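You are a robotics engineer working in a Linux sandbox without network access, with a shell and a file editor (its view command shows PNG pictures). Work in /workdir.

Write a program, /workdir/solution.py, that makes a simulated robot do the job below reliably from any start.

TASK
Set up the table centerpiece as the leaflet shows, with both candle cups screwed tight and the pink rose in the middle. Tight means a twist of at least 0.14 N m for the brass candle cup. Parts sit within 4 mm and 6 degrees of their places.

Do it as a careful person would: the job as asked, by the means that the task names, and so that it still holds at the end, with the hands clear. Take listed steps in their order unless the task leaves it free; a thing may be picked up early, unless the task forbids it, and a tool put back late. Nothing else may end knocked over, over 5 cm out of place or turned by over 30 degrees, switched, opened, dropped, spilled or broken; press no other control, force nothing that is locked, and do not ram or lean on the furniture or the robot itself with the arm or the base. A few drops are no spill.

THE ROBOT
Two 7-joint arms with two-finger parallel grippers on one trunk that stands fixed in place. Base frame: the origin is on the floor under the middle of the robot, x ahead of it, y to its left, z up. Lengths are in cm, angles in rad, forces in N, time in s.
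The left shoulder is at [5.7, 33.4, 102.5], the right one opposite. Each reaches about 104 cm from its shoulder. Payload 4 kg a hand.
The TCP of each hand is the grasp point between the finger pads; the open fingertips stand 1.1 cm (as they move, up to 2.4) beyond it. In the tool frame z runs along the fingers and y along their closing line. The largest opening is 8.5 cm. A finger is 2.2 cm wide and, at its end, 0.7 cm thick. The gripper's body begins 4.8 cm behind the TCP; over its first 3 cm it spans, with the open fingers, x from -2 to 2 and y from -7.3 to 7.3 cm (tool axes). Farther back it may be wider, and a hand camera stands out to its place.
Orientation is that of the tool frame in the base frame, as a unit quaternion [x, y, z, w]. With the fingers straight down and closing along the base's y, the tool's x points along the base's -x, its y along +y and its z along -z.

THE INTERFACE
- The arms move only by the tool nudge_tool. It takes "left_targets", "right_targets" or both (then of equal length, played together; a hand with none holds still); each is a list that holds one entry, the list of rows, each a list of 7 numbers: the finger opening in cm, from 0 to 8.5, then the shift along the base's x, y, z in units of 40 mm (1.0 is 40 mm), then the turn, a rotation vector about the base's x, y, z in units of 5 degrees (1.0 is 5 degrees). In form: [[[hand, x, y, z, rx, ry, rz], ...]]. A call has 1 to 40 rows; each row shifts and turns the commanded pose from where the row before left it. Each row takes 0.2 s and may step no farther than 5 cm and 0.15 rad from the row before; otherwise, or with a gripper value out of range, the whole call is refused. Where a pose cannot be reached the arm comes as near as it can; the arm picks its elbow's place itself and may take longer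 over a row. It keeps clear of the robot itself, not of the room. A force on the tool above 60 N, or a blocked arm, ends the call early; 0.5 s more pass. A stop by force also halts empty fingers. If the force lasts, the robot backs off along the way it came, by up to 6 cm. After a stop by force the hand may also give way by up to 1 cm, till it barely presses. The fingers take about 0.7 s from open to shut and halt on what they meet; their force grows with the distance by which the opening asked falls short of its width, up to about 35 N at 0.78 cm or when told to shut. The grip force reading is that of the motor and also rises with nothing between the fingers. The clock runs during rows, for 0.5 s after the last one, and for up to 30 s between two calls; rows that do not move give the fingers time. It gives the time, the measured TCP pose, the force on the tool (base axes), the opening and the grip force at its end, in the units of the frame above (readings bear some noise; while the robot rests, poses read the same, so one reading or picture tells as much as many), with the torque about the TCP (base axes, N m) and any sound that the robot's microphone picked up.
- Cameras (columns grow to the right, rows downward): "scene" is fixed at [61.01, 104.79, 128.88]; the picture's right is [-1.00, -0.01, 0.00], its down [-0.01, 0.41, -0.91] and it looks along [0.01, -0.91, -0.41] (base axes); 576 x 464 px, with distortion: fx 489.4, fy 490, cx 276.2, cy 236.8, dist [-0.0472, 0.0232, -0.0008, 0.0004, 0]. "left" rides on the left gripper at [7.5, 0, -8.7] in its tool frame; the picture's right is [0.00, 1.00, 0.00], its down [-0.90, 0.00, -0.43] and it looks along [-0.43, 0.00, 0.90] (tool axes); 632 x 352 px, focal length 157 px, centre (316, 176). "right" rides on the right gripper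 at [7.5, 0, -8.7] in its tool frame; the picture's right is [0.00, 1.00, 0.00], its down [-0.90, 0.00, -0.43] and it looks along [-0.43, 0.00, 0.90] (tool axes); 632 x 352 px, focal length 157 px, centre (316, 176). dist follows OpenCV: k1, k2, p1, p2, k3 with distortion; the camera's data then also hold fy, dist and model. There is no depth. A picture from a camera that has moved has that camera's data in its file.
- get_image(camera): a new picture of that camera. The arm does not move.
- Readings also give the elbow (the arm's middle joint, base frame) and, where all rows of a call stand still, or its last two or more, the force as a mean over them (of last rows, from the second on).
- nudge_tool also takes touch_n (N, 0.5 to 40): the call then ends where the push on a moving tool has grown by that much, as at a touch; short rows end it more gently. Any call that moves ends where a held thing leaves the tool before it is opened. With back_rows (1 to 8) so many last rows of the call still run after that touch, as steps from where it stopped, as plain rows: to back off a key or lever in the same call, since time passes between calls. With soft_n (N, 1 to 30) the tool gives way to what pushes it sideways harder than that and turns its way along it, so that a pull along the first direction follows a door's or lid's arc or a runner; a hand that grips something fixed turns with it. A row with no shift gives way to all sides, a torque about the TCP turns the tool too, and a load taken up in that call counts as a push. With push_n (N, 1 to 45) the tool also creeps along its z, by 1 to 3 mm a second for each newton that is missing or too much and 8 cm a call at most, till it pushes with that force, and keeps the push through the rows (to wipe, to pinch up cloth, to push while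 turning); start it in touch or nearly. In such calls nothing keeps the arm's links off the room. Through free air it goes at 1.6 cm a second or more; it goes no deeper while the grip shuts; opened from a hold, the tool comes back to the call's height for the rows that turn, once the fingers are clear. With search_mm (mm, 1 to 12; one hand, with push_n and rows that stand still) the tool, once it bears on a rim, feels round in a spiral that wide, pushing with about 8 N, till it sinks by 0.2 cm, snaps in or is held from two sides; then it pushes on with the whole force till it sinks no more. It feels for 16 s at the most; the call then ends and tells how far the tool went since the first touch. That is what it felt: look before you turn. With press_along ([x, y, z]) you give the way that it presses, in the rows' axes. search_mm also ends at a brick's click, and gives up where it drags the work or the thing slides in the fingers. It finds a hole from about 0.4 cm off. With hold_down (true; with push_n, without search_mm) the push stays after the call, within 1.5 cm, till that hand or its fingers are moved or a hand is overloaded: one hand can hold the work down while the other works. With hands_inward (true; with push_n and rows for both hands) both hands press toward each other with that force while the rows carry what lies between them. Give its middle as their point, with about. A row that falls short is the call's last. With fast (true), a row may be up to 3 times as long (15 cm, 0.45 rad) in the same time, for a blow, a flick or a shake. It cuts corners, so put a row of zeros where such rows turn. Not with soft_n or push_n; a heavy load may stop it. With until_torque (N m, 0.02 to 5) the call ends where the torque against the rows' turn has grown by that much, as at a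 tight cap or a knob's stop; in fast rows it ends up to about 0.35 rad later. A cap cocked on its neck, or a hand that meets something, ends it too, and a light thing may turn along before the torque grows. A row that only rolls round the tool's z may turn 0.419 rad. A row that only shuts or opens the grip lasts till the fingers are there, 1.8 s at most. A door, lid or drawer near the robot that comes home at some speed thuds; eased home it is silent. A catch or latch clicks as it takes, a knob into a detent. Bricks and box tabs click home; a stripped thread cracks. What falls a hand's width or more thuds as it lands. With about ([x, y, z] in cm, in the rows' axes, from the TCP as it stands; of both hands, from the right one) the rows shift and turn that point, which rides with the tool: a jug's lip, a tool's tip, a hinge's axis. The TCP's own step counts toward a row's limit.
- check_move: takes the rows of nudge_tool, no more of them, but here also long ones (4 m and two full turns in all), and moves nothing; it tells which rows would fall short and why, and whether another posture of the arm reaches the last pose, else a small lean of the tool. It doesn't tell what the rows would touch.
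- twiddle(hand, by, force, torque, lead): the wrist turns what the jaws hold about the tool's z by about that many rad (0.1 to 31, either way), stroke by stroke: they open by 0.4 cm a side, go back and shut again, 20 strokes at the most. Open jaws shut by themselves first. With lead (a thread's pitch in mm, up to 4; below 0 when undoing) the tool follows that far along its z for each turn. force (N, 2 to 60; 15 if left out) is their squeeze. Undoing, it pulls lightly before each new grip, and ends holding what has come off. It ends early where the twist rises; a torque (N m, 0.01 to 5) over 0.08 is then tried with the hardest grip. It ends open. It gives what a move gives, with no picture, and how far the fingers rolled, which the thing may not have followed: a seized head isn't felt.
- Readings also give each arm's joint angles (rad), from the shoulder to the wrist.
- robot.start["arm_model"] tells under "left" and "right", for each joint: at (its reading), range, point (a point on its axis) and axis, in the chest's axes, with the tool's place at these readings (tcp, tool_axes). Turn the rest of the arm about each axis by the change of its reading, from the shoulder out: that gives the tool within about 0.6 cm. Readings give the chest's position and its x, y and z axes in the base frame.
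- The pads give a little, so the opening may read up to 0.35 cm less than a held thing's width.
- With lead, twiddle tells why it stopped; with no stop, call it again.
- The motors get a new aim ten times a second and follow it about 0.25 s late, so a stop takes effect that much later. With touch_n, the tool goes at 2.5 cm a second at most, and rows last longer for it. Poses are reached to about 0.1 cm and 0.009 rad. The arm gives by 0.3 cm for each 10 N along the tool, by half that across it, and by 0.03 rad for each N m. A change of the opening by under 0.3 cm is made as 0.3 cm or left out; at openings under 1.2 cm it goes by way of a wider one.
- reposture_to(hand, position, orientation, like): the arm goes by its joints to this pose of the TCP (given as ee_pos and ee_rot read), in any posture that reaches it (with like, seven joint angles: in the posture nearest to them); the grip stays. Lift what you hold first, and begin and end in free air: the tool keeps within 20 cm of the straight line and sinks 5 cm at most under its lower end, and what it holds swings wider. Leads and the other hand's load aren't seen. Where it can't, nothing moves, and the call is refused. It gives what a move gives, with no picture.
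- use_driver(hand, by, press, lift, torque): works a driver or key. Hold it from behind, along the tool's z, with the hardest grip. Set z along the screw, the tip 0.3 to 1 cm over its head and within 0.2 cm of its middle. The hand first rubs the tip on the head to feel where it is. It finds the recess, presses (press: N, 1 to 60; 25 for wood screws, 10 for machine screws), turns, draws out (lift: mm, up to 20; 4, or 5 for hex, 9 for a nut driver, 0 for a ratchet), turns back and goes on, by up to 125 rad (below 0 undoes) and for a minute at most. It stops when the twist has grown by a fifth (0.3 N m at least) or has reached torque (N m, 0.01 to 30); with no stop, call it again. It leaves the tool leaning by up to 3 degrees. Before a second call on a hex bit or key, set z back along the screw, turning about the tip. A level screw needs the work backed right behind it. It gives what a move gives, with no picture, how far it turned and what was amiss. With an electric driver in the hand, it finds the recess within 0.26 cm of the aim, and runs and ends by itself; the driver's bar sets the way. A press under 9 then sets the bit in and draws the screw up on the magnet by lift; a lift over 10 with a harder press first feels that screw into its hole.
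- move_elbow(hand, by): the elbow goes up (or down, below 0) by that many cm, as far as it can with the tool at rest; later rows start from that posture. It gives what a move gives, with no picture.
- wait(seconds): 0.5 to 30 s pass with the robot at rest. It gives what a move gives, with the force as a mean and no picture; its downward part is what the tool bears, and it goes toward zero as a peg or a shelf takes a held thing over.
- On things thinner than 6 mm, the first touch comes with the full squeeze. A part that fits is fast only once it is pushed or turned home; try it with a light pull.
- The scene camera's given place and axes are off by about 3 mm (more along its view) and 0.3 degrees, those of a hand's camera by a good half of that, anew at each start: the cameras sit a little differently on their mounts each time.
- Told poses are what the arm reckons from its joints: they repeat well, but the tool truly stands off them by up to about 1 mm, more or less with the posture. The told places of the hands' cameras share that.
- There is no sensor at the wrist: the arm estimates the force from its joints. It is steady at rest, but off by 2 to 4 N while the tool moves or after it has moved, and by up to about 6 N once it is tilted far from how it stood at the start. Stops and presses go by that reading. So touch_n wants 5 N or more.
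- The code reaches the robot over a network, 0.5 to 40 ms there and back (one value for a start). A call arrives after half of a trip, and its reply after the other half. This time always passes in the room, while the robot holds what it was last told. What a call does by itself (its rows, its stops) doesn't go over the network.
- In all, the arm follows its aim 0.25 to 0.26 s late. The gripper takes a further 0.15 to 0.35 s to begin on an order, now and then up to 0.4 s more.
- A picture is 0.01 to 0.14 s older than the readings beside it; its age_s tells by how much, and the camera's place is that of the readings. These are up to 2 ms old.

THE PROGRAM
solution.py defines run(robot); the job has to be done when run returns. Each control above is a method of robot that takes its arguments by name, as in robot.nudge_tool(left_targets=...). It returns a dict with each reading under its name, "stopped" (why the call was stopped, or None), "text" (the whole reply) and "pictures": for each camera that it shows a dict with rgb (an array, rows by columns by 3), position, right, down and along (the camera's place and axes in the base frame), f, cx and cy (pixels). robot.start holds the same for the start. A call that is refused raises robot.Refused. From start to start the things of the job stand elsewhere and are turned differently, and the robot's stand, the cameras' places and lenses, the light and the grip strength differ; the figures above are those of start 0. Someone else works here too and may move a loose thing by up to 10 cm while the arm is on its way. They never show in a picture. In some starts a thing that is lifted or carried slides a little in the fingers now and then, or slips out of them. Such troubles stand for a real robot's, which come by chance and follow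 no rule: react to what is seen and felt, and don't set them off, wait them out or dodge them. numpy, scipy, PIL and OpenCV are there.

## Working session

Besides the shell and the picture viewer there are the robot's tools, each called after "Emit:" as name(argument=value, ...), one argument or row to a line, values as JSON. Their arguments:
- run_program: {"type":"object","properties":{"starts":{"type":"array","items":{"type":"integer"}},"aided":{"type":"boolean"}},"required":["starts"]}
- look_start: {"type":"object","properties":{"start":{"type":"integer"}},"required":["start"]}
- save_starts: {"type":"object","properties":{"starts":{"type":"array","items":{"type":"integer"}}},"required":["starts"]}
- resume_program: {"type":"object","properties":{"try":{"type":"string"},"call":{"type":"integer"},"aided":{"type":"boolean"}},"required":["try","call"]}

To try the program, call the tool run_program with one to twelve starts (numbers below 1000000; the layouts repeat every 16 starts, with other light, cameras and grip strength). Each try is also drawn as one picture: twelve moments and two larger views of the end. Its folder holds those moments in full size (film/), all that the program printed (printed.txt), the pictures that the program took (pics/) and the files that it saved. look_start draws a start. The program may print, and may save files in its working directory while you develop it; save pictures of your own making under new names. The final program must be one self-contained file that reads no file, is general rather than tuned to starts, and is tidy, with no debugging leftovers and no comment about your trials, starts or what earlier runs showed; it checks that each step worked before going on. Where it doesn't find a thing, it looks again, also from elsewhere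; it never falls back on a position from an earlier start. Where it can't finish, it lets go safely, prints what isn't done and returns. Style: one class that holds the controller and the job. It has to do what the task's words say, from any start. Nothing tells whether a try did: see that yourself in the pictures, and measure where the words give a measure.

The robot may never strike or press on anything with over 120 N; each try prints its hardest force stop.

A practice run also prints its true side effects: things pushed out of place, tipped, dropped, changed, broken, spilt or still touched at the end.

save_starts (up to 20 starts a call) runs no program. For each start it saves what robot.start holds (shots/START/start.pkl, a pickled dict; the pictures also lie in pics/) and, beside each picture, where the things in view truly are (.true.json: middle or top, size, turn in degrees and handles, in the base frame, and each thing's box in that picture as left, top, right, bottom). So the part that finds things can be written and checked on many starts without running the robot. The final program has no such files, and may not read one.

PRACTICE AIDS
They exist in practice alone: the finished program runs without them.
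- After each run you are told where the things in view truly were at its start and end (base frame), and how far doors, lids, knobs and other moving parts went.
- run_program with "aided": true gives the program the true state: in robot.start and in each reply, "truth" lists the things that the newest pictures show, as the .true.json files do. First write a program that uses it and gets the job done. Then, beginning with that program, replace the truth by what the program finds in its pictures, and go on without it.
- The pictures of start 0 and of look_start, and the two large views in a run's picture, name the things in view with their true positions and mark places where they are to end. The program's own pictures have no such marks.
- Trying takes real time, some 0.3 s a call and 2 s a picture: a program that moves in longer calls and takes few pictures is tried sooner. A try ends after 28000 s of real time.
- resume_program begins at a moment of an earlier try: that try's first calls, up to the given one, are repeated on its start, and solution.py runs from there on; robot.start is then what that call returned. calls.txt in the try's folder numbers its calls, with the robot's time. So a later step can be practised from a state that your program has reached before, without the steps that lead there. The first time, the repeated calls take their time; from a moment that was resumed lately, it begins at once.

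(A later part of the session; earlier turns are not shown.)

```bash
cd /workdir && ls && wc -l src/*.py && cat mk.sh && cat src/a_geometry.py
```

```text
__pycache__
data
dev
mk.sh
pics
runs
shots
solution.py
src
start0
tr.py
v
  249 src/a_geometry.py
  446 src/b_vision.py
  855 src/c_job.py
 1550 total
cd /workdir; if [ "$1" = final ]; then cat src/*.py > solution.py; else cat src/*.py dev/trace.py > solution.py; fi; python -m py_compile solution.py && echo ok
"""Sets up the table centerpiece in the leaflet's order: cups, tubes, candles, roses.

Lengths are in cm. A pose is a 4 x 4 matrix, and most helpers take whole stacks of them.
"""
import itertools
from contextlib import suppress
from types import SimpleNamespace as Record

import cv2
import numpy as np
from scipy import ndimage
from scipy.spatial.transform import Rotation

X, Y, Z = 0, 1, 2
HANDS = ("left", "right")
OTHER = {"left": "right", "right": "left"}

# ---------------------------------------------------------------- poses


def turn(axis, angle):
    """The rotation about a coordinate axis."""
    angle = np.asarray(angle, float)
    pose = np.tile(np.eye(4), angle.shape + (1, 1))
    i, j = (axis + 1) % 3, (axis + 2) % 3
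    pose[..., i, i] = pose[..., j, j] = np.cos(angle)
    pose[..., j, i] = np.sin(angle)
    pose[..., i, j] = -np.sin(angle)
    return pose


def shift(x=0.0, y=0.0, z=0.0):
    offset = np.stack(np.broadcast_arrays(x, y, z), -1)
    pose = np.tile(np.eye(4), offset.shape[:-1] + (1, 1))
    pose[..., :3, 3] = offset
    return pose


def spin(vector):
    """The rotation that a rotation vector stands for."""
    pose = np.tile(np.eye(4), vector.shape[:-1] + (1, 1))
    pose[..., :3, :3] = Rotation.from_rotvec(vector.reshape(-1, 3)).as_matrix().reshape(vector.shape + (3,))
    return pose


def place(pose, points):
    """Points given in the frame of a pose, in the frame that holds the pose."""
    return points @ pose[..., :3, :3].swapaxes(-1, -2) + pose[..., None, :3, 3]


def local(pose, points):
    return (points - pose[:3, 3]) @ pose[:3, :3]


def length(vectors):
    return np.linalg.norm(vectors, axis=-1)


def unit(vectors):
    return vectors / np.maximum(length(vectors), 1e-9)[..., None]


def wrap(angle):
    return (angle + np.pi) % (2 * np.pi) - np.pi


def difference(start, end):
    """The shift and the rotation vector from one pose to another, in base axes."""
    change = end[..., :3, :3] @ start[..., :3, :3].swapaxes(-1, -2)
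    vector = Rotation.from_matrix(change.reshape(-1, 3, 3)).as_rotvec().reshape(change.shape[:-1])
    return end[..., :3, 3] - start[..., :3, 3], vector


def between(start, end, stride=2.0, sweep=0.08):
    """Evenly spaced poses after start, up to end, along a new third last axis."""
    step, vector = difference(start, end)
    count = int(max(length(step).max() / stride, length(vector).max() / sweep)) + 1
    share = np.arange(1, count + 1)[:, None] / count
    poses = spin(vector[..., None, :] * share) @ start[..., None, :, :]
    poses[..., :3, 3] = start[..., None, :3, 3] + step[..., None, :] * share
    return poses


def through(keys, stride=2.0, sweep=0.08):
    """Evenly spaced poses along the straight lines through key poses."""
    keys = np.broadcast_arrays(*keys)
    legs = [between(a, b, stride, sweep) for a, b in zip(keys, keys[1:])]
    return np.concatenate([keys[0][..., None, :, :]] + legs, -3)


def aim(azimuth, lean):
    """A tool that leans from straight down toward an azimuth, with its camera on top."""
    return turn(Z, azimuth) @ turn(Y, np.pi - lean) @ turn(Z, np.pi)


def along(foot, axis):
    """A pose at foot whose z is the given axis."""
    axis = unit(np.asarray(axis, float))
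    return shift(*foot) @ turn(Z, np.arctan2(axis[Y], axis[X])) @ turn(Y, np.arccos(np.clip(axis[Z], -1, 1)))


# ---------------------------------------------------------------- the robot's arms

SHOULDER = {"left": np.array([6.0, 33.0, 102.5]), "right": np.array([6.0, -33.0, 102.5])}
UPPER_ARM, FOREARM, HAND_LENGTH = 42.08, 31.43, 30.95
LINKS = ((0, 0), (0, 0), (1.18, 0), (0, UPPER_ARM), (-1.28, 0), (0, FOREARM), (0, 0))
SIDE = {"left": 1, "right": -1}
JOINT_SIGN = {"left": np.array([-1, 1, 1, 1, 1, 1, 1]), "right": np.array([1, 1, -1, 1, -1, 1, -1])}
JOINT_LOW = np.array([-3.054, -2.199, -3.054, 0.035, -3.054, -2.042, -3.054])
JOINT_HIGH = np.array([3.054, 2.199, 3.054, 2.53, 3.054, 2.042, 3.054])
LINK_RADIUS = 5.3
REACH = 72.3


def forward(hand, joints):
    """The frames of the seven joints and of the TCP."""
    angles = joints * JOINT_SIGN[hand]
    frame, frames = shift(*SHOULDER[hand]), []
    for i, (aside, link) in enumerate(LINKS):
        frame = frame @ shift(y=aside * SIDE[hand], z=link) @ turn(Y if i % 2 else Z, angles[..., i])
        frames.append(frame)
    return frames + [frame @ shift(z=HAND_LENGTH) @ turn(Z, np.pi)]


def inverse(hand, pose, swivel, flip):
    """Rough joint angles for a pose; swivel swings the elbow outward from on top, flip (+-1) bends the wrist."""
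    reach = wrist_offset(hand, pose)
    bend = np.arccos(np.clip((length(reach) ** 2 - UPPER_ARM ** 2 - FOREARM ** 2) / (2 * UPPER_ARM * FOREARM), -1, 1))
    heading = np.arctan2(reach[..., Y], reach[..., X])
    upper = (turn(Z, heading) @ turn(Y, np.arccos(unit(reach)[..., Z])) @ turn(Z, -swivel * SIDE[hand])
             @ turn(Y, -np.arctan2(FOREARM * np.sin(bend), UPPER_ARM + FOREARM * np.cos(bend))))
    wrist = (upper @ turn(Y, bend)).swapaxes(-1, -2)[..., :3, :3] @ (pose @ turn(Z, np.pi))[..., :3, :3]

    def euler(m, sign):
        return (np.arctan2(sign * m[..., Y, Z], sign * m[..., X, Z]), sign * np.arccos(np.clip(m[..., Z, Z], -1, 1)),
                np.arctan2(sign * m[..., Z, Y], -sign * m[..., Z, X]))

    ahead = np.where(upper[..., X, Z] * np.cos(heading) + upper[..., Y, Z] * np.sin(heading) < 0, -1, 1)
    return np.stack(np.broadcast_arrays(*euler(upper, ahead), bend, *euler(wrist, flip)), -1) * JOINT_SIGN[hand]


def follow(hand, joints, path):
    """The joint angles along a path, for an arm that always moves its joints least."""
    track = []
    for k in range(path.shape[-3]):
        for _ in range(2):
            frames = forward(hand, joints)
            axes = np.stack([f[..., :3, Y if i % 2 else Z] for i, f in enumerate(frames[:7])], -2)
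            arms = np.stack([frames[7][..., :3, 3] - f[..., :3, 3] for f in frames[:7]], -2)
            rates = np.concatenate([np.cross(axes, arms) / 100, axes], -1) * JOINT_SIGN[hand][:, None]
            step, vector = difference(frames[7], path[..., k, :, :])
            error = np.concatenate([step / 100, vector], -1)[..., None]
            change = rates @ np.linalg.solve(rates.swapaxes(-1, -2) @ rates + 1e-5 * np.eye(6), error)
            joints = joints + np.clip(change[..., 0], -0.3, 0.3)
        track.append(joints)
    return np.stack(track, -2)


def joint_room(joints):
    """How far the joints are from their limits, the least of them."""
    return np.minimum(joints - JOINT_LOW, JOINT_HIGH - joints).min(-1)


def fingertip(opening):
    """How far the fingertips stand beyond the TCP."""
    return np.sqrt(5.75 ** 2 - (opening / 2 - 0.57) ** 2) - 3.3


def hand_balls(opening):
    """Balls (x, y, z, radius) that cover a hand, in its tool frame."""
    gap, tip, wide = opening / 2, fingertip(opening), opening / 8.5
    finger = [(x, gap + 0.4, tip - back, 0.45) for x in (-0.68, 0.68) for back in (0.42, 1.3, 2.2, 3.1)]
    finger += [(0, gap + 1.2, tip - 4.3, 1.35), (0, gap + 1.9, tip - 5.5, 1.4),
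               (0, 3.4 + 2.3 * wide, -4.8 - 1.9 * wide, 1.45), (0, 4.2 + 0.8 * wide, -6.4 - 2.2 * wide, 1.5),
               (0, 1 + gap / 2, tip / 2 - 6.7, 1.8)]
    body = [(0, 0, -10, 3.9), (0, 0, -13, 3.9), (7.6, 0, -9.4, 2.1), (5.5, 0, -12.5, 1.8), (-4.6, 0, -9.8, 2.4),
            (-4.6, 0, -11.5, 2.4), (6, 2, -18.5, 3), (6, -2, -18.5, 3)]
    body += [(x, y, -7.4, 1.5) for x in (-2.1, 2.1) for y in (-0.9, 0.9)]
    body += [(0, 0, z, 4.7) for z in (-17.5, -21.5, -26)]
    return np.array(finger + [(x, -y, z, r) for x, y, z, r in finger] + body)


def carried(pose, balls):
    """Balls that ride on a pose."""
    centres = place(pose, balls[:, :3])
    return np.concatenate([centres, np.broadcast_to(balls[:, 3:], centres.shape[:-1] + (1,))], -1)


def link_balls(frames):
    """Balls that cover an arm from the middle of its upper arm to its wrist."""
    upper = np.array([(0, 0, z, LINK_RADIUS) for z in np.linspace(UPPER_ARM / 2, UPPER_ARM, 4)])
    lower = np.array([(0, 0, z, LINK_RADIUS) for z in np.linspace(FOREARM / 5, FOREARM, 5)])
    return np.concatenate([carried(frames[2], upper), carried(frames[4], lower)], -2)


def arm_balls(hand, joints, balls):
    frames = forward(hand, joints)
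    return np.concatenate([carried(frames[7], balls), link_balls(frames)], -2)


def wrist_offset(hand, pose):
    return pose[..., :3, 3] - HAND_LENGTH * pose[..., :3, Z] - SHOULDER[hand]


def raised(hand, pose, level):
    """A pose lifted to a level, and drawn toward the shoulder as far as the arm's reach demands."""
    if level < pose[Z, 3] + 0.1:
        return pose
    pose = shift(z=level - pose[Z, 3]) @ pose
    offset = wrist_offset(hand, pose)
    excess = max(length(offset[:2]) - np.sqrt(max(REACH ** 2 - offset[Z] ** 2, 0)) + 0.5, 0)
    return shift(*-excess * unit(offset[:2])) @ pose


# ---------------------------------------------------------------- solids


def block(pose, half):
    return Record(pose=pose, half=np.array(half, float))


def drum(pose, radius, low, high):
    return Record(pose=pose @ shift(z=(low + high) / 2), half=np.array([radius, (high - low) / 2]))


def distance(solid, points):
    """From points to the surface of a block or drum, below zero inside it."""
    offsets = np.abs(local(solid.pose, points))
    if len(solid.half) == 2:
        offsets = np.stack([np.hypot(offsets[..., X], offsets[..., Y]), offsets[..., Z]], -1)
    offsets = offsets - solid.half
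    return length(np.maximum(offsets, 0)) + np.minimum(offsets.max(-1), 0)


def clearance(balls, solids):
    """The least gap between each set of balls and the solids."""
    gaps = np.full(balls.shape[:-1], 99.0)
    for solid in solids:
        near = length(balls[..., :3] - solid.pose[:3, 3]) < length(solid.half) + 10
        gaps[near] = np.minimum(gaps[near], distance(solid, balls[near][:, :3]) - balls[near][:, 3])
    return gaps.min(-1)


def arm_solids(hand, joints):
    """Solids that cover a whole arm."""
    frames = forward(hand, joints)
    return [drum(frames[2], LINK_RADIUS, -5, UPPER_ARM + 5), drum(frames[4], LINK_RADIUS, -5, FOREARM + 5),
            drum(frames[7], 4.8, -HAND_LENGTH - 5, -6), block(frames[7] @ shift(1.5, 0, -14), (8.5, 4.5, 7.5)),
            block(frames[7] @ shift(z=-4), (2, 7.3, 6.4))]
```

```bash
cd /workdir && sed -n 1,420p src/b_vision.py
```

```text
# ---------------------------------------------------------------- pictures

TABLE = 74.0


def pose_of(state, hand):
    pose = shift(*state[hand + "_ee_pos"])
    pose[:3, :3] = Rotation.from_quat(state[hand + "_ee_rot"]).as_matrix()
    return pose


def balance(rgb, usable):
    """The picture scaled so that the pale grey of the table top reads (1, 1, 1)."""
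    pixels = rgb[::3, ::3][usable[::3, ::3]] + 1
    pixels = pixels[pixels[:, 1] >= np.percentile(pixels[:, 1], 40)]
    chroma = np.log(pixels[:, ::2] / pixels[:, 1:2])
    middle = np.zeros(2)
    for radius in (0.25, 0.15, 0.08):
        spread = length(chroma - middle)
        grey = spread <= max(radius, np.percentile(spread, 3))
        middle = np.median(chroma[grey], 0)
    return rgb / np.median(pixels[grey], 0).astype(np.float32)


def make_view(camera, picture, robot_balls, correction):
    """A pinhole picture with its camera's told pose and a mask of what the robot doesn't hide."""
    lens = np.array([[picture["f"], 0, picture["cx"] - 0.5],
                     [0, picture.get("fy", picture["f"]), picture["cy"] - 0.5], [0, 0, 1]])
    rgb = np.asarray(picture["rgb"], np.float32)
    height, width = rgb.shape[:2]
    if picture.get("dist") is not None:
        maps = cv2.initUndistortRectifyMap(lens, np.asarray(picture["dist"], float), None, lens,
                                           (width, height), cv2.CV_32FC1)
        rgb = cv2.remap(rgb, *maps, cv2.INTER_CUBIC, borderMode=cv2.BORDER_REPLICATE).clip(0, 255)
    told = shift(*picture["position"])
    told[:3, :3] = Rotation.from_matrix(np.stack([picture[k] for k in ("right", "down", "along")], 1)).as_matrix()
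    told = told @ correction
    balls = robot_balls[length(robot_balls[:, :3] - told[:3, 3]) > robot_balls[:, 3] + 0.5]
    view = Record(camera=camera, told=told, pose=told, lens=lens, size=(width, height), balls=balls, maps={})
    free = ~behind_robot(view, told[:3, 3] + 90 * unit(pixel_rays(view)))
    view.free = cv2.resize(free.astype(np.uint8), view.size, interpolation=cv2.INTER_NEAREST) > 0
    view.colour = balance(rgb, view.free)
    return view


def pixel_rays(view):
    """The rays of unit depth through every fourth pixel, in base axes."""
    rows, columns = np.mgrid[1.5:view.size[1]:4, 1.5:view.size[0]:4]
    return np.stack([columns, rows, np.ones_like(rows)], -1) @ np.linalg.inv(view.lens).T @ view.pose[:3, :3].T


def behind_robot(view, points):
    rays, centres = points - view.pose[:3, 3], view.balls[:, :3] - view.pose[:3, 3]
    nearest = unit(rays) @ centres.T
    aside = length(centres) ** 2 - nearest ** 2
    return ((nearest > 0) & (nearest < length(rays)[..., None]) & (aside < (view.balls[:, 3] + 0.1) ** 2)).any(-1)


def project(view, points):
    rays = local(view.pose, points) @ view.lens.T
    return rays[..., :2] / np.maximum(rays[..., 2:], 0.1)


def sample(image, pixels):
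    pixels = pixels.astype(np.float32)
    return cv2.remap(image, pixels[..., 0], pixels[..., 1], cv2.INTER_LINEAR, borderMode=cv2.BORDER_REPLICATE)


# Each colour's hue and how far it may be off (degrees), and the least strength at which it counts in full.
COLOURS = {"brass": (-73, 13, 0.7), "glass": (-158, 26, 0.13), "wax": (6, 17, 0.7), "stem": (-115, 40, 0.22),
           "pink": (27, 22, 0.35), "wood": (-47, 30, 0.3)}


def ramp(value, low, high):
    return np.clip((value - low) / (high - low), 0, 1)


def likeness(colour, name):
    """How much balanced pixels look like a named colour, from 0 to 1."""
    if name == "dark":
        return -np.log(colour.max(-1) + 0.1)
    logs = np.log(colour + 0.04)
    red, blue = logs[..., 0] - logs[..., 1], logs[..., 2] - logs[..., 1]
    if name == "grey":
        return ramp(np.hypot(red, blue), 0.25, 0.1)
    hue, spread, strength = COLOURS[name]
    off = np.abs(wrap(np.arctan2(blue, red) - np.radians(hue))) / np.radians(spread)
    return ramp(off, 1, 0.6) * ramp(np.hypot(red, blue), strength / 2, strength)


def evidence(view, name):
    """A map of where a picture shows a colour, or the fine grey pattern of white petals."""
    if name not in view.maps:
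        smooth, square = cv2.GaussianBlur(view.colour, (0, 0), 0.6), np.ones((3, 3))
        if name == "petals":
            spread = cv2.morphologyEx(np.log(smooth[..., 1] + 0.1), cv2.MORPH_GRADIENT, square)
            found = np.maximum(ramp(spread, 0.06, 0.2), ramp(smooth[..., 1], 0.7, 0.5)) * ramp(smooth[..., 1], 0.2, 0.4)
            found = np.maximum(found * likeness(smooth, "grey"), likeness(smooth, "pink"))
        else:
            found = likeness(smooth, name)
        if name == "stem":
            # From afar a stem is a thin dark line that has lost most of its green.
            logs, disc = np.log(smooth + 0.04), cv2.getStructuringElement(cv2.MORPH_ELLIPSE, (7, 7))
            darker = cv2.morphologyEx(logs[..., 0], cv2.MORPH_BLACKHAT, disc)
            greener = cv2.morphologyEx(cv2.blur(logs[..., 0] - logs[..., 1], (2, 2)), cv2.MORPH_BLACKHAT, disc)
            found = np.maximum(found, ramp(darker, 0.12, 0.3) * (0.45 + 0.55 * ramp(greener, 0.012, 0.04)))
        view.maps[name] = found.astype(np.float32)
    return view.maps[name]


# ---------------------------------------------------------------- searching the space over the table

CELL = 0.5
ROOM = np.array([[18.0, -42.0, TABLE + 0.25], [116.0, 68.0, TABLE + 20.0]])


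def sight_depth(view, blocks):
    """How far each pixel sees before the robot or one of some blocks is in the way."""
    rays = pixel_rays(view)
    depth = np.full(rays.shape[:2], 500.0)
    for solid in blocks:
        ways, start = rays @ solid.pose[:3, :3] + 1e-9, local(solid.pose, view.pose[:3, 3])
        ends = np.stack([(-solid.half - start) / ways, (solid.half - start) / ways])
        enter, leave = ends.min(0).max(-1), ends.max(0).min(-1)
        depth = np.where((0 < enter) & (enter < leave), np.minimum(depth, enter), depth)
    return cv2.resize(depth, view.size, interpolation=cv2.INTER_NEAREST) * view.free


def vote(views, name, room=ROOM, blocks=()):
    """For each cell of the room, the share of the pictures that see it and show a colour there."""
    nx, ny, nz = ((room[1] - room[0]) / CELL).astype(int) + 1
    total, count = np.zeros((2, nz, ny, nx), np.float32)
    for view in views:
        found = cv2.dilate(evidence(view, name), np.ones((3, 3))) if name == "stem" else evidence(view, name)
        image = np.dstack([found, sight_depth(view, blocks)]).astype(np.float32)
        matrix = view.lens @ (np.linalg.inv(view.pose) @ shift(*room[0]))[:3] * [CELL, CELL, CELL, 1]
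        depths = np.add.outer(np.arange(ny) * matrix[2, 1], np.arange(nx) * matrix[2, 0]).astype(np.float32)
        for k in range(nz):
            plane = np.stack([matrix[:, 0], matrix[:, 1], matrix[:, 2] * k + matrix[:, 3]], 1)
            layer = cv2.warpPerspective(image, plane, (nx, ny), flags=cv2.INTER_NEAREST | cv2.WARP_INVERSE_MAP)
            depth = depths + np.float32(plane[2, 2])
            seen = (depth > 3) & (depth < layer[..., 1])
            total[k] += layer[..., 0] * seen
            count[k] += seen
    return Record(origin=room[0], share=(total / (count + 1.5)).T)


def share_at(votes, points):
    cells = np.moveaxis((points - votes.origin) / CELL, -1, 0)
    return ndimage.map_coordinates(votes.share, cells, order=1, mode="grid-constant")


def best_places(votes, inside, outside, count):
    """Poses on the table at which the inside points of a template have votes and the outside points none."""
    margin = 60
    share = np.pad(np.moveaxis(votes.share, Z, 0), ((0, 0), (margin, margin), (margin, margin)))
    nx, ny = votes.share.shape[:2]
    yaws = np.radians(np.arange(-90, 270, 3))
    scores = np.zeros((len(yaws), nx, ny), np.float32)
    for score, yaw in zip(scores, yaws):
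        for points, sign in ((inside, 1), (outside, -1)):
            cells = np.round((place(turn(Z, yaw), points) + [0, 0, TABLE - votes.origin[Z]]) / CELL).astype(int)
            for i, j, k in cells + [margin, margin, 0]:
                score += share[k, i:i + nx, j:j + ny] * (sign / len(points))
    found = []
    for _ in range(count):
        k, i, j = np.unravel_index(scores.argmax(), scores.shape)
        found.append((shift(*votes.origin[:2] + CELL * np.array([i, j]), TABLE) @ turn(Z, yaws[k]), scores[k, i, j]))
        scores[:, max(i - 30, 0):i + 30, max(j - 30, 0):j + 30] = -1
    return found


def erase(votes, solid, margin):
    reach = length(solid.half) + margin
    low = np.maximum((solid.pose[:3, 3] - reach - votes.origin) / CELL, 0).astype(int)
    high = np.maximum((solid.pose[:3, 3] + reach - votes.origin) / CELL + 2, 0).astype(int)
    part = votes.share[low[X]:high[X], low[Y]:high[Y], low[Z]:high[Z]]
    centres = votes.origin + CELL * (np.moveaxis(np.indices(part.shape), 0, -1) + low)
    part[distance(solid, centres) < margin] = 0


def best_rod(votes, size, girth, lying):
    """The middle, the direction and the mean share of the straight piece with the most votes."""
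    cells = np.argwhere(votes.share > max(0.15, 0.4 * votes.share.max()))
    if not len(cells):
        return None, None, 0.0
    seeds = votes.origin + CELL * cells[np.argsort(-votes.share[tuple(cells.T)])[:3000]]
    seeds = seeds[::len(seeds) // 600 + 1]
    axes = [np.array([0.0, 0.0, 1.0])]
    if lying:
        axes += [aim(*np.radians([azimuth, lean]))[:3, Z] for azimuth in range(0, 180, 6) for lean in range(69, 112, 7)]
    axes = np.array(axes)

    def score(middles, directions):
        steps = np.linspace(-size / 2, size / 2, 11)[:, None]
        points = middles[:, None, None] + directions[None, :, None] * steps
        if girth:
            points = (points[..., ::5, None, :] + ring(girth, 0, 8)).reshape(points.shape[:2] + (-1, 3))
        return share_at(votes, points).mean(-1)

    scores = score(seeds, axes)
    scores[seeds[:, Z] > TABLE + 6, 1:] = 0
    seed, axis = np.unravel_index(scores.argmax(), scores.shape)
    near = np.array(list(itertools.product((-0.5, -0.25, 0, 0.25, 0.5), repeat=3)))
    middles = (seeds[seed] + near + np.arange(-3, 3.1, 0.5)[:, None, None] * axes[axis]).reshape(-1, 3)
    directions = unit(axes[axis] + 0.12 * near[::3]) if axis else axes[:1]
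    scores = score(middles, directions)
    middle, direction = np.unravel_index(scores.argmax(), scores.shape)
    return middles[middle], directions[direction], scores.max()


# ---------------------------------------------------------------- the things and their shapes


def ring(radius, height, count=20):
    angles = np.arange(count) * 2 * np.pi / count
    return np.stack([radius * np.cos(angles), radius * np.sin(angles), np.full(count, height)], -1)


def lathe(*profile):
    return np.concatenate([ring(radius, height) for radius, height in profile])


def grid(xs, ys, zs):
    return np.array(list(itertools.product(xs, ys, zs)), float)


BOARD = 3.6
BOARDS = {"base": (19.0, 4.25), "rack": (14.0, 3.5)}
HOLES, STUDS = (-7.0, 0.0, 7.0), (-15.5, 15.5)
LEAFLET_SHEET = shift(0, -9.6, 0) @ turn(X, np.radians(-27))

# Convex pieces whose outlines show in a picture, each with its colour.
OUTLINES = {
    "base": [("wood", grid((-19, 19), (-4.25, 4.25), (0, BOARD)))]
    + [("dark", ring(1.2, BOARD) + [x, 0, 0]) for x in HOLES],
    "rack": [("wood", grid((-14, 14), (-3.5, 3.5), (0, BOARD)))],
    "cup": [("brass", lathe((1.1, 0), (1.1, 1.2))), ("brass", lathe((2.5, 1.2), (2.5, 1.4))),
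            ("brass", lathe((1.5, 1.4), (1.5, 3.7))), ("dark", ring(1.17, 3.7))],
    "tube": [("glass", lathe((1.05, 0), (1.05, 8.8)))],
    "candle": [("wax", lathe((1.05, 0), (0.98, 6), (0.88, 10), (0.75, 13.3), (0.1, 15)))],
    "rose": [("stem", lathe((0.275, 0), (0.275, 14.4))),
             ("petals", lathe((0.7, 14.6), (1.6, 15.1), (2.0, 15.9), (2.05, 16.7), (1.3, 17.6)))],
}

# For each kind of part: how many there are, its colour, the stretch of its axis that shows that colour,
# and the drums (radius, from, to) that cover it.
PARTS = {
    "cup": Record(count=2, colour="brass", shows=(1.0, 3.0), drums=((1.5, 0, 3.7), (2.5, 1.1, 1.35))),
    "tube": Record(count=3, colour="glass", shows=(0.5, 8.5), drums=((1.1, 0, 8.8),)),
    "candle": Record(count=2, colour="wax", shows=(2.5, 14.5), drums=((1.05, 0, 15.3),)),
    "rose": Record(count=3, colour="stem", shows=(1.0, 14.5), drums=((0.3, 0, 14.6), (2.1, 14.6, 17.6))),
}
ROSE_HEAD = 16.1


def solids_of(thing):
    if thing.kind in PARTS:
        return [drum(thing.pose, *size) for size in PARTS[thing.kind].drums]
    if thing.kind == "leaflet":
        return [block(thing.pose @ LEAFLET_SHEET @ shift(0, 0.2, 15), (21.8, 1.0, 15.5)),
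                block(thing.pose @ shift(0, 6, 10), (21.8, 4.5, 10)), block(thing.pose @ shift(z=1), (21.8, 9.6, 1))]
    return [block(thing.pose @ shift(z=BOARD / 2), (*BOARDS[thing.kind], BOARD / 2))]


def find_furnishings(views):
    """The base, the two racks and the leaflet, roughly, each with a score."""
    votes, found = vote(views, "wood"), []
    for kind, count in (("base", 1), ("rack", 2)):
        long, wide = BOARDS[kind]
        inside = grid(np.linspace(0.8 - long, long - 0.8, 8), (0.8 - wide, wide - 0.8), [BOARD - 0.3])
        outside = np.concatenate([grid(np.linspace(-long, long, 6), (-wide - 1.2, wide + 1.2), [BOARD + 0.3]),
                                  grid((-long - 1.2, long + 1.2), (-2, 0, 2), [BOARD + 0.3])])
        for pose, score in best_places(votes, inside, outside, count):
            found.append(Record(kind=kind, pose=pose, score=score))
            erase(votes, solids_of(found[-1])[0], 0.5)
    # The drawings of the wooden base on the leaflet, each from one end to the other, across and up the sheet.
    drawings = [((-19, 19.9), (-11.3, 18.8)), ((-9.3, 19.1), (-1.3, 18)), ((0.6, 19.1), (8.5, 18)),
                ((-8.5, 5.7), (3.3, 4)), ((6.3, 8), (18.8, 8)), ((6.3, 5.8), (18.8, 5.8))]
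    printed = np.concatenate([np.linspace((a[0], 0, a[1]), (b[0], 0, b[1]), 4) for a, b in drawings])
    blank = np.concatenate([printed[:12] - [0, 0, 2.8], printed[12:16] - [0, 0, 2.6], printed[16:20] + [0, 0, 2.5]])
    pose, score = best_places(votes, place(LEAFLET_SHEET, printed), place(LEAFLET_SHEET, blank), 1)[0]
    return found + [Record(kind="leaflet", pose=pose, score=score)]


def seen_share(views, name, points):
    """The mean evidence for a colour at some points, over the pictures that show them."""
    total, count = 0.0, 0
    for view in views:
        pixels = project(view, points)
        shown = in_picture(view, pixels) & ~behind_robot(view, points)
        total += sample(evidence(view, name), pixels[None])[0] @ shown
        count += shown.sum()
    return total / (count + 1)


def in_picture(view, pixels, margin=2):
    return ((pixels > margin) & (pixels < np.array(view.size) - 1 - margin)).all(-1)


def head_points(pose):
    return place(pose, np.concatenate([ring(1.3, ROSE_HEAD + 0.5, 8), ring(0.9, ROSE_HEAD - 0.5, 6)]))


def find_parts(views, kind, count, solids, room=ROOM):
    """The likeliest places of parts of one kind outside the given solids, roughly, each with a score."""
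    part, found = PARTS[kind], []
    votes = vote(views, part.colour, room, [solid for solid in solids if len(solid.half) == 3])
    for solid in solids:
        erase(votes, solid, 0.3)
    for _ in range(count):
        middle, axis, score = best_rod(votes, np.ptp(part.shows), 1.5 * (kind == "cup"), kind != "cup")
        if middle is None:
            break
        poses = [along(middle - way * np.mean(part.shows), way) for way in (axis, -axis)]
        if kind == "rose":
            poses.sort(key=lambda pose: -seen_share(views, "petals", head_points(pose)) - 0.1 * np.tanh(10 * pose[Z, Z]))
        found.append(Record(kind=kind, pose=poses[0], score=score))
        erase(votes, drum(poses[0], part.drums[0][0], -2.5, part.drums[-1][2] + 1), 2.1)
    return found


# ---------------------------------------------------------------- fitting outlines to edges


def contour(view, thing):
    """Points on a thing's outline in a picture, with their outward normals and their pieces' colours."""
    hulls = []
    for colour, corners in OUTLINES[thing.kind]:
        corners = place(thing.pose, corners)
        facing = colour != "dark" or unit(view.pose[:3, 3] - corners[0]) @ thing.pose[:3, Z] > 0.6
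        if facing and local(view.pose, corners)[:, Z].min() > 1.5:
            corners = corners[cv2.convexHull(project(view, corners).astype(np.float32), returnPoints=False)[:, 0]]
            corners = np.concatenate([corners, corners[:1]])
            pixels = project(view, corners)
            sides = np.diff(pixels, axis=0)
            hulls.append((colour, corners, pixels, unit(sides[:, ::-1] * [1, -1])))
    for colour, corners, pixels, normals in hulls:
        run = np.concatenate([[0], np.cumsum(length(np.diff(corners, axis=0)))])
        count = int(np.clip(length(np.diff(pixels, axis=0)).sum() / 2, 8, 120))
        spots = (np.arange(count) + 0.5) * run[-1] / count
        points = np.stack([np.interp(spots, run, column) for column in corners.T], -1)
        outer = np.ones(count, bool)
        for other_colour, _, other_pixels, other_normals in hulls:
            if other_colour == colour and other_pixels is not pixels:
                outer &= ((project(view, points)[:, None] - other_pixels[:-1]) * other_normals).sum(-1).max(-1) > 0.7
        yield colour, points[outer], normals[np.searchsorted(run, spots) - 1][outer]


def edges(view, thing, solids, reach):
    """For each visible outline point: the point, its normal, the pixels from it to the edge, and a weight."""
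    found = [np.zeros((0, 7))]
    for colour, points, normals in contour(view, thing):
        pixels = project(view, points)
        shown = in_picture(view, pixels, 4) & ~behind_robot(view, points)
        sight = points[:, None] + unit(view.pose[:3, 3] - points)[:, None] * np.geomspace(0.5, 16, 12)[:, None]
        for solid in solids:
            if length(solid.pose[:3, 3] - thing.pose[:3, 3]) < length(solid.half) + 30:
                shown &= distance(solid, sight).min(-1) > 0
        if not shown.any():
            continue
        points, normals, pixels = points[shown], normals[shown], pixels[shown]
        steps = np.arange(-reach - 3, reach + 3.1, 0.5)
        line = pixels[:, None] + normals[:, None] * steps[:, None]
        colours, like = sample(view.colour, line), sample(evidence(view, colour), line)
        change = length(colours[:, 7:-5] - colours[:, 5:-7])
        gate = np.maximum(like[:, 2:-10], like[:, 4:-8]) - np.minimum(like[:, 9:-3], like[:, 12:])
        if colour == "stem":
            change *= colours[:, 7:-5, 0] > colours[:, 5:-7, 0]
        if colour == "glass":
            # Seen along its axis, glass shows no tint, so that any edge has to do.
            steep = np.abs(unit(view.pose[:3, 3] - points) @ thing.pose[:3, Z])
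            gate = np.maximum(gate, 0.5 * ramp(steep, 0.75, 0.9)[:, None])
        steps = steps[6:-6]
        peak = (change * ramp(gate, 0.1, 0.6) / (1 + (steps / reach) ** 2)).argmax(-1)[:, None]
        top = np.take_along_axis(change, peak, 1)
        around = np.maximum(change - 0.5 * top, 0) * (np.abs(steps - steps[peak]) < 1.6) + 1e-9 * (steps == steps[peak])
        weights = ramp(np.take_along_axis(gate, peak, 1), 0.1, 0.5) * ramp(top, 0.02, 0.08)
        lit = (colours.max((1, 2)) > 0.42) | (weights[:, 0] > 0.2)
        found.append(np.column_stack([points, normals, around @ steps / around.sum(-1), weights])[lit])
    return np.concatenate(found)


def nudged(pose, change):
    return pose @ shift(*change[:3]) @ spin(change[3:])


def refine(things, views, solids, slacks, reaches=(5, 3, 2, 2), mounts=None):
    """Moves things till their outlines lie on the pictures' edges, and notes how much of each outline does.

    A slack is (frame, six spreads): how far that thing may shift along and turn about that frame's axes.
    With mounts (camera: six spreads) the cameras' places are corrected too, and the corrections returned.
    """
    cameras = list(mounts or {})
    spreads = np.concatenate([spread for _, spread in slacks] + [mounts[camera] for camera in cameras])
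    changes = np.zeros((len(things) + len(cameras), 6))
    for view in views:
        if view.camera in cameras:
            changes[len(things) + cameras.index(view.camera)] = np.concatenate(
                difference(np.eye(4), np.linalg.inv(view.told) @ view.pose))
    holds = [np.linalg.inv(frame) @ thing.pose for thing, (frame, _) in zip(things, slacks)]
    for reach in reaches:
        normal, pull = np.diag(1 / spreads ** 2), -changes.ravel() / spreads ** 2
        for i, thing in enumerate(things):
            others = [solid for owner, solid in solids if owner is not thing]
            thing.matched = thing.shown = 0.0
            for view in views:
                found = edges(view, thing, others, reach)
                points, offsets = found[:, :3], found[:, 5]
                rays = local(view.pose, points)
                across = found[:, 3:5] * np.diag(view.lens)[:2] / rays[:, 2:]
                slope = np.column_stack([across, -(across * rays[:, :2]).sum(-1) / rays[:, Z]]) @ view.pose[:3, :3].T
                movers = [(i, nudged(slacks[i][0], changes[i]), 1)]
                if view.camera in cameras:
                    movers.append((len(things) + cameras.index(view.camera), view.pose, -1))
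                rates = np.zeros((len(points), len(changes), 6))
                for k, frame, sign in movers:
                    rates[:, k] = sign * np.hstack([slope @ frame[:3, :3],
```

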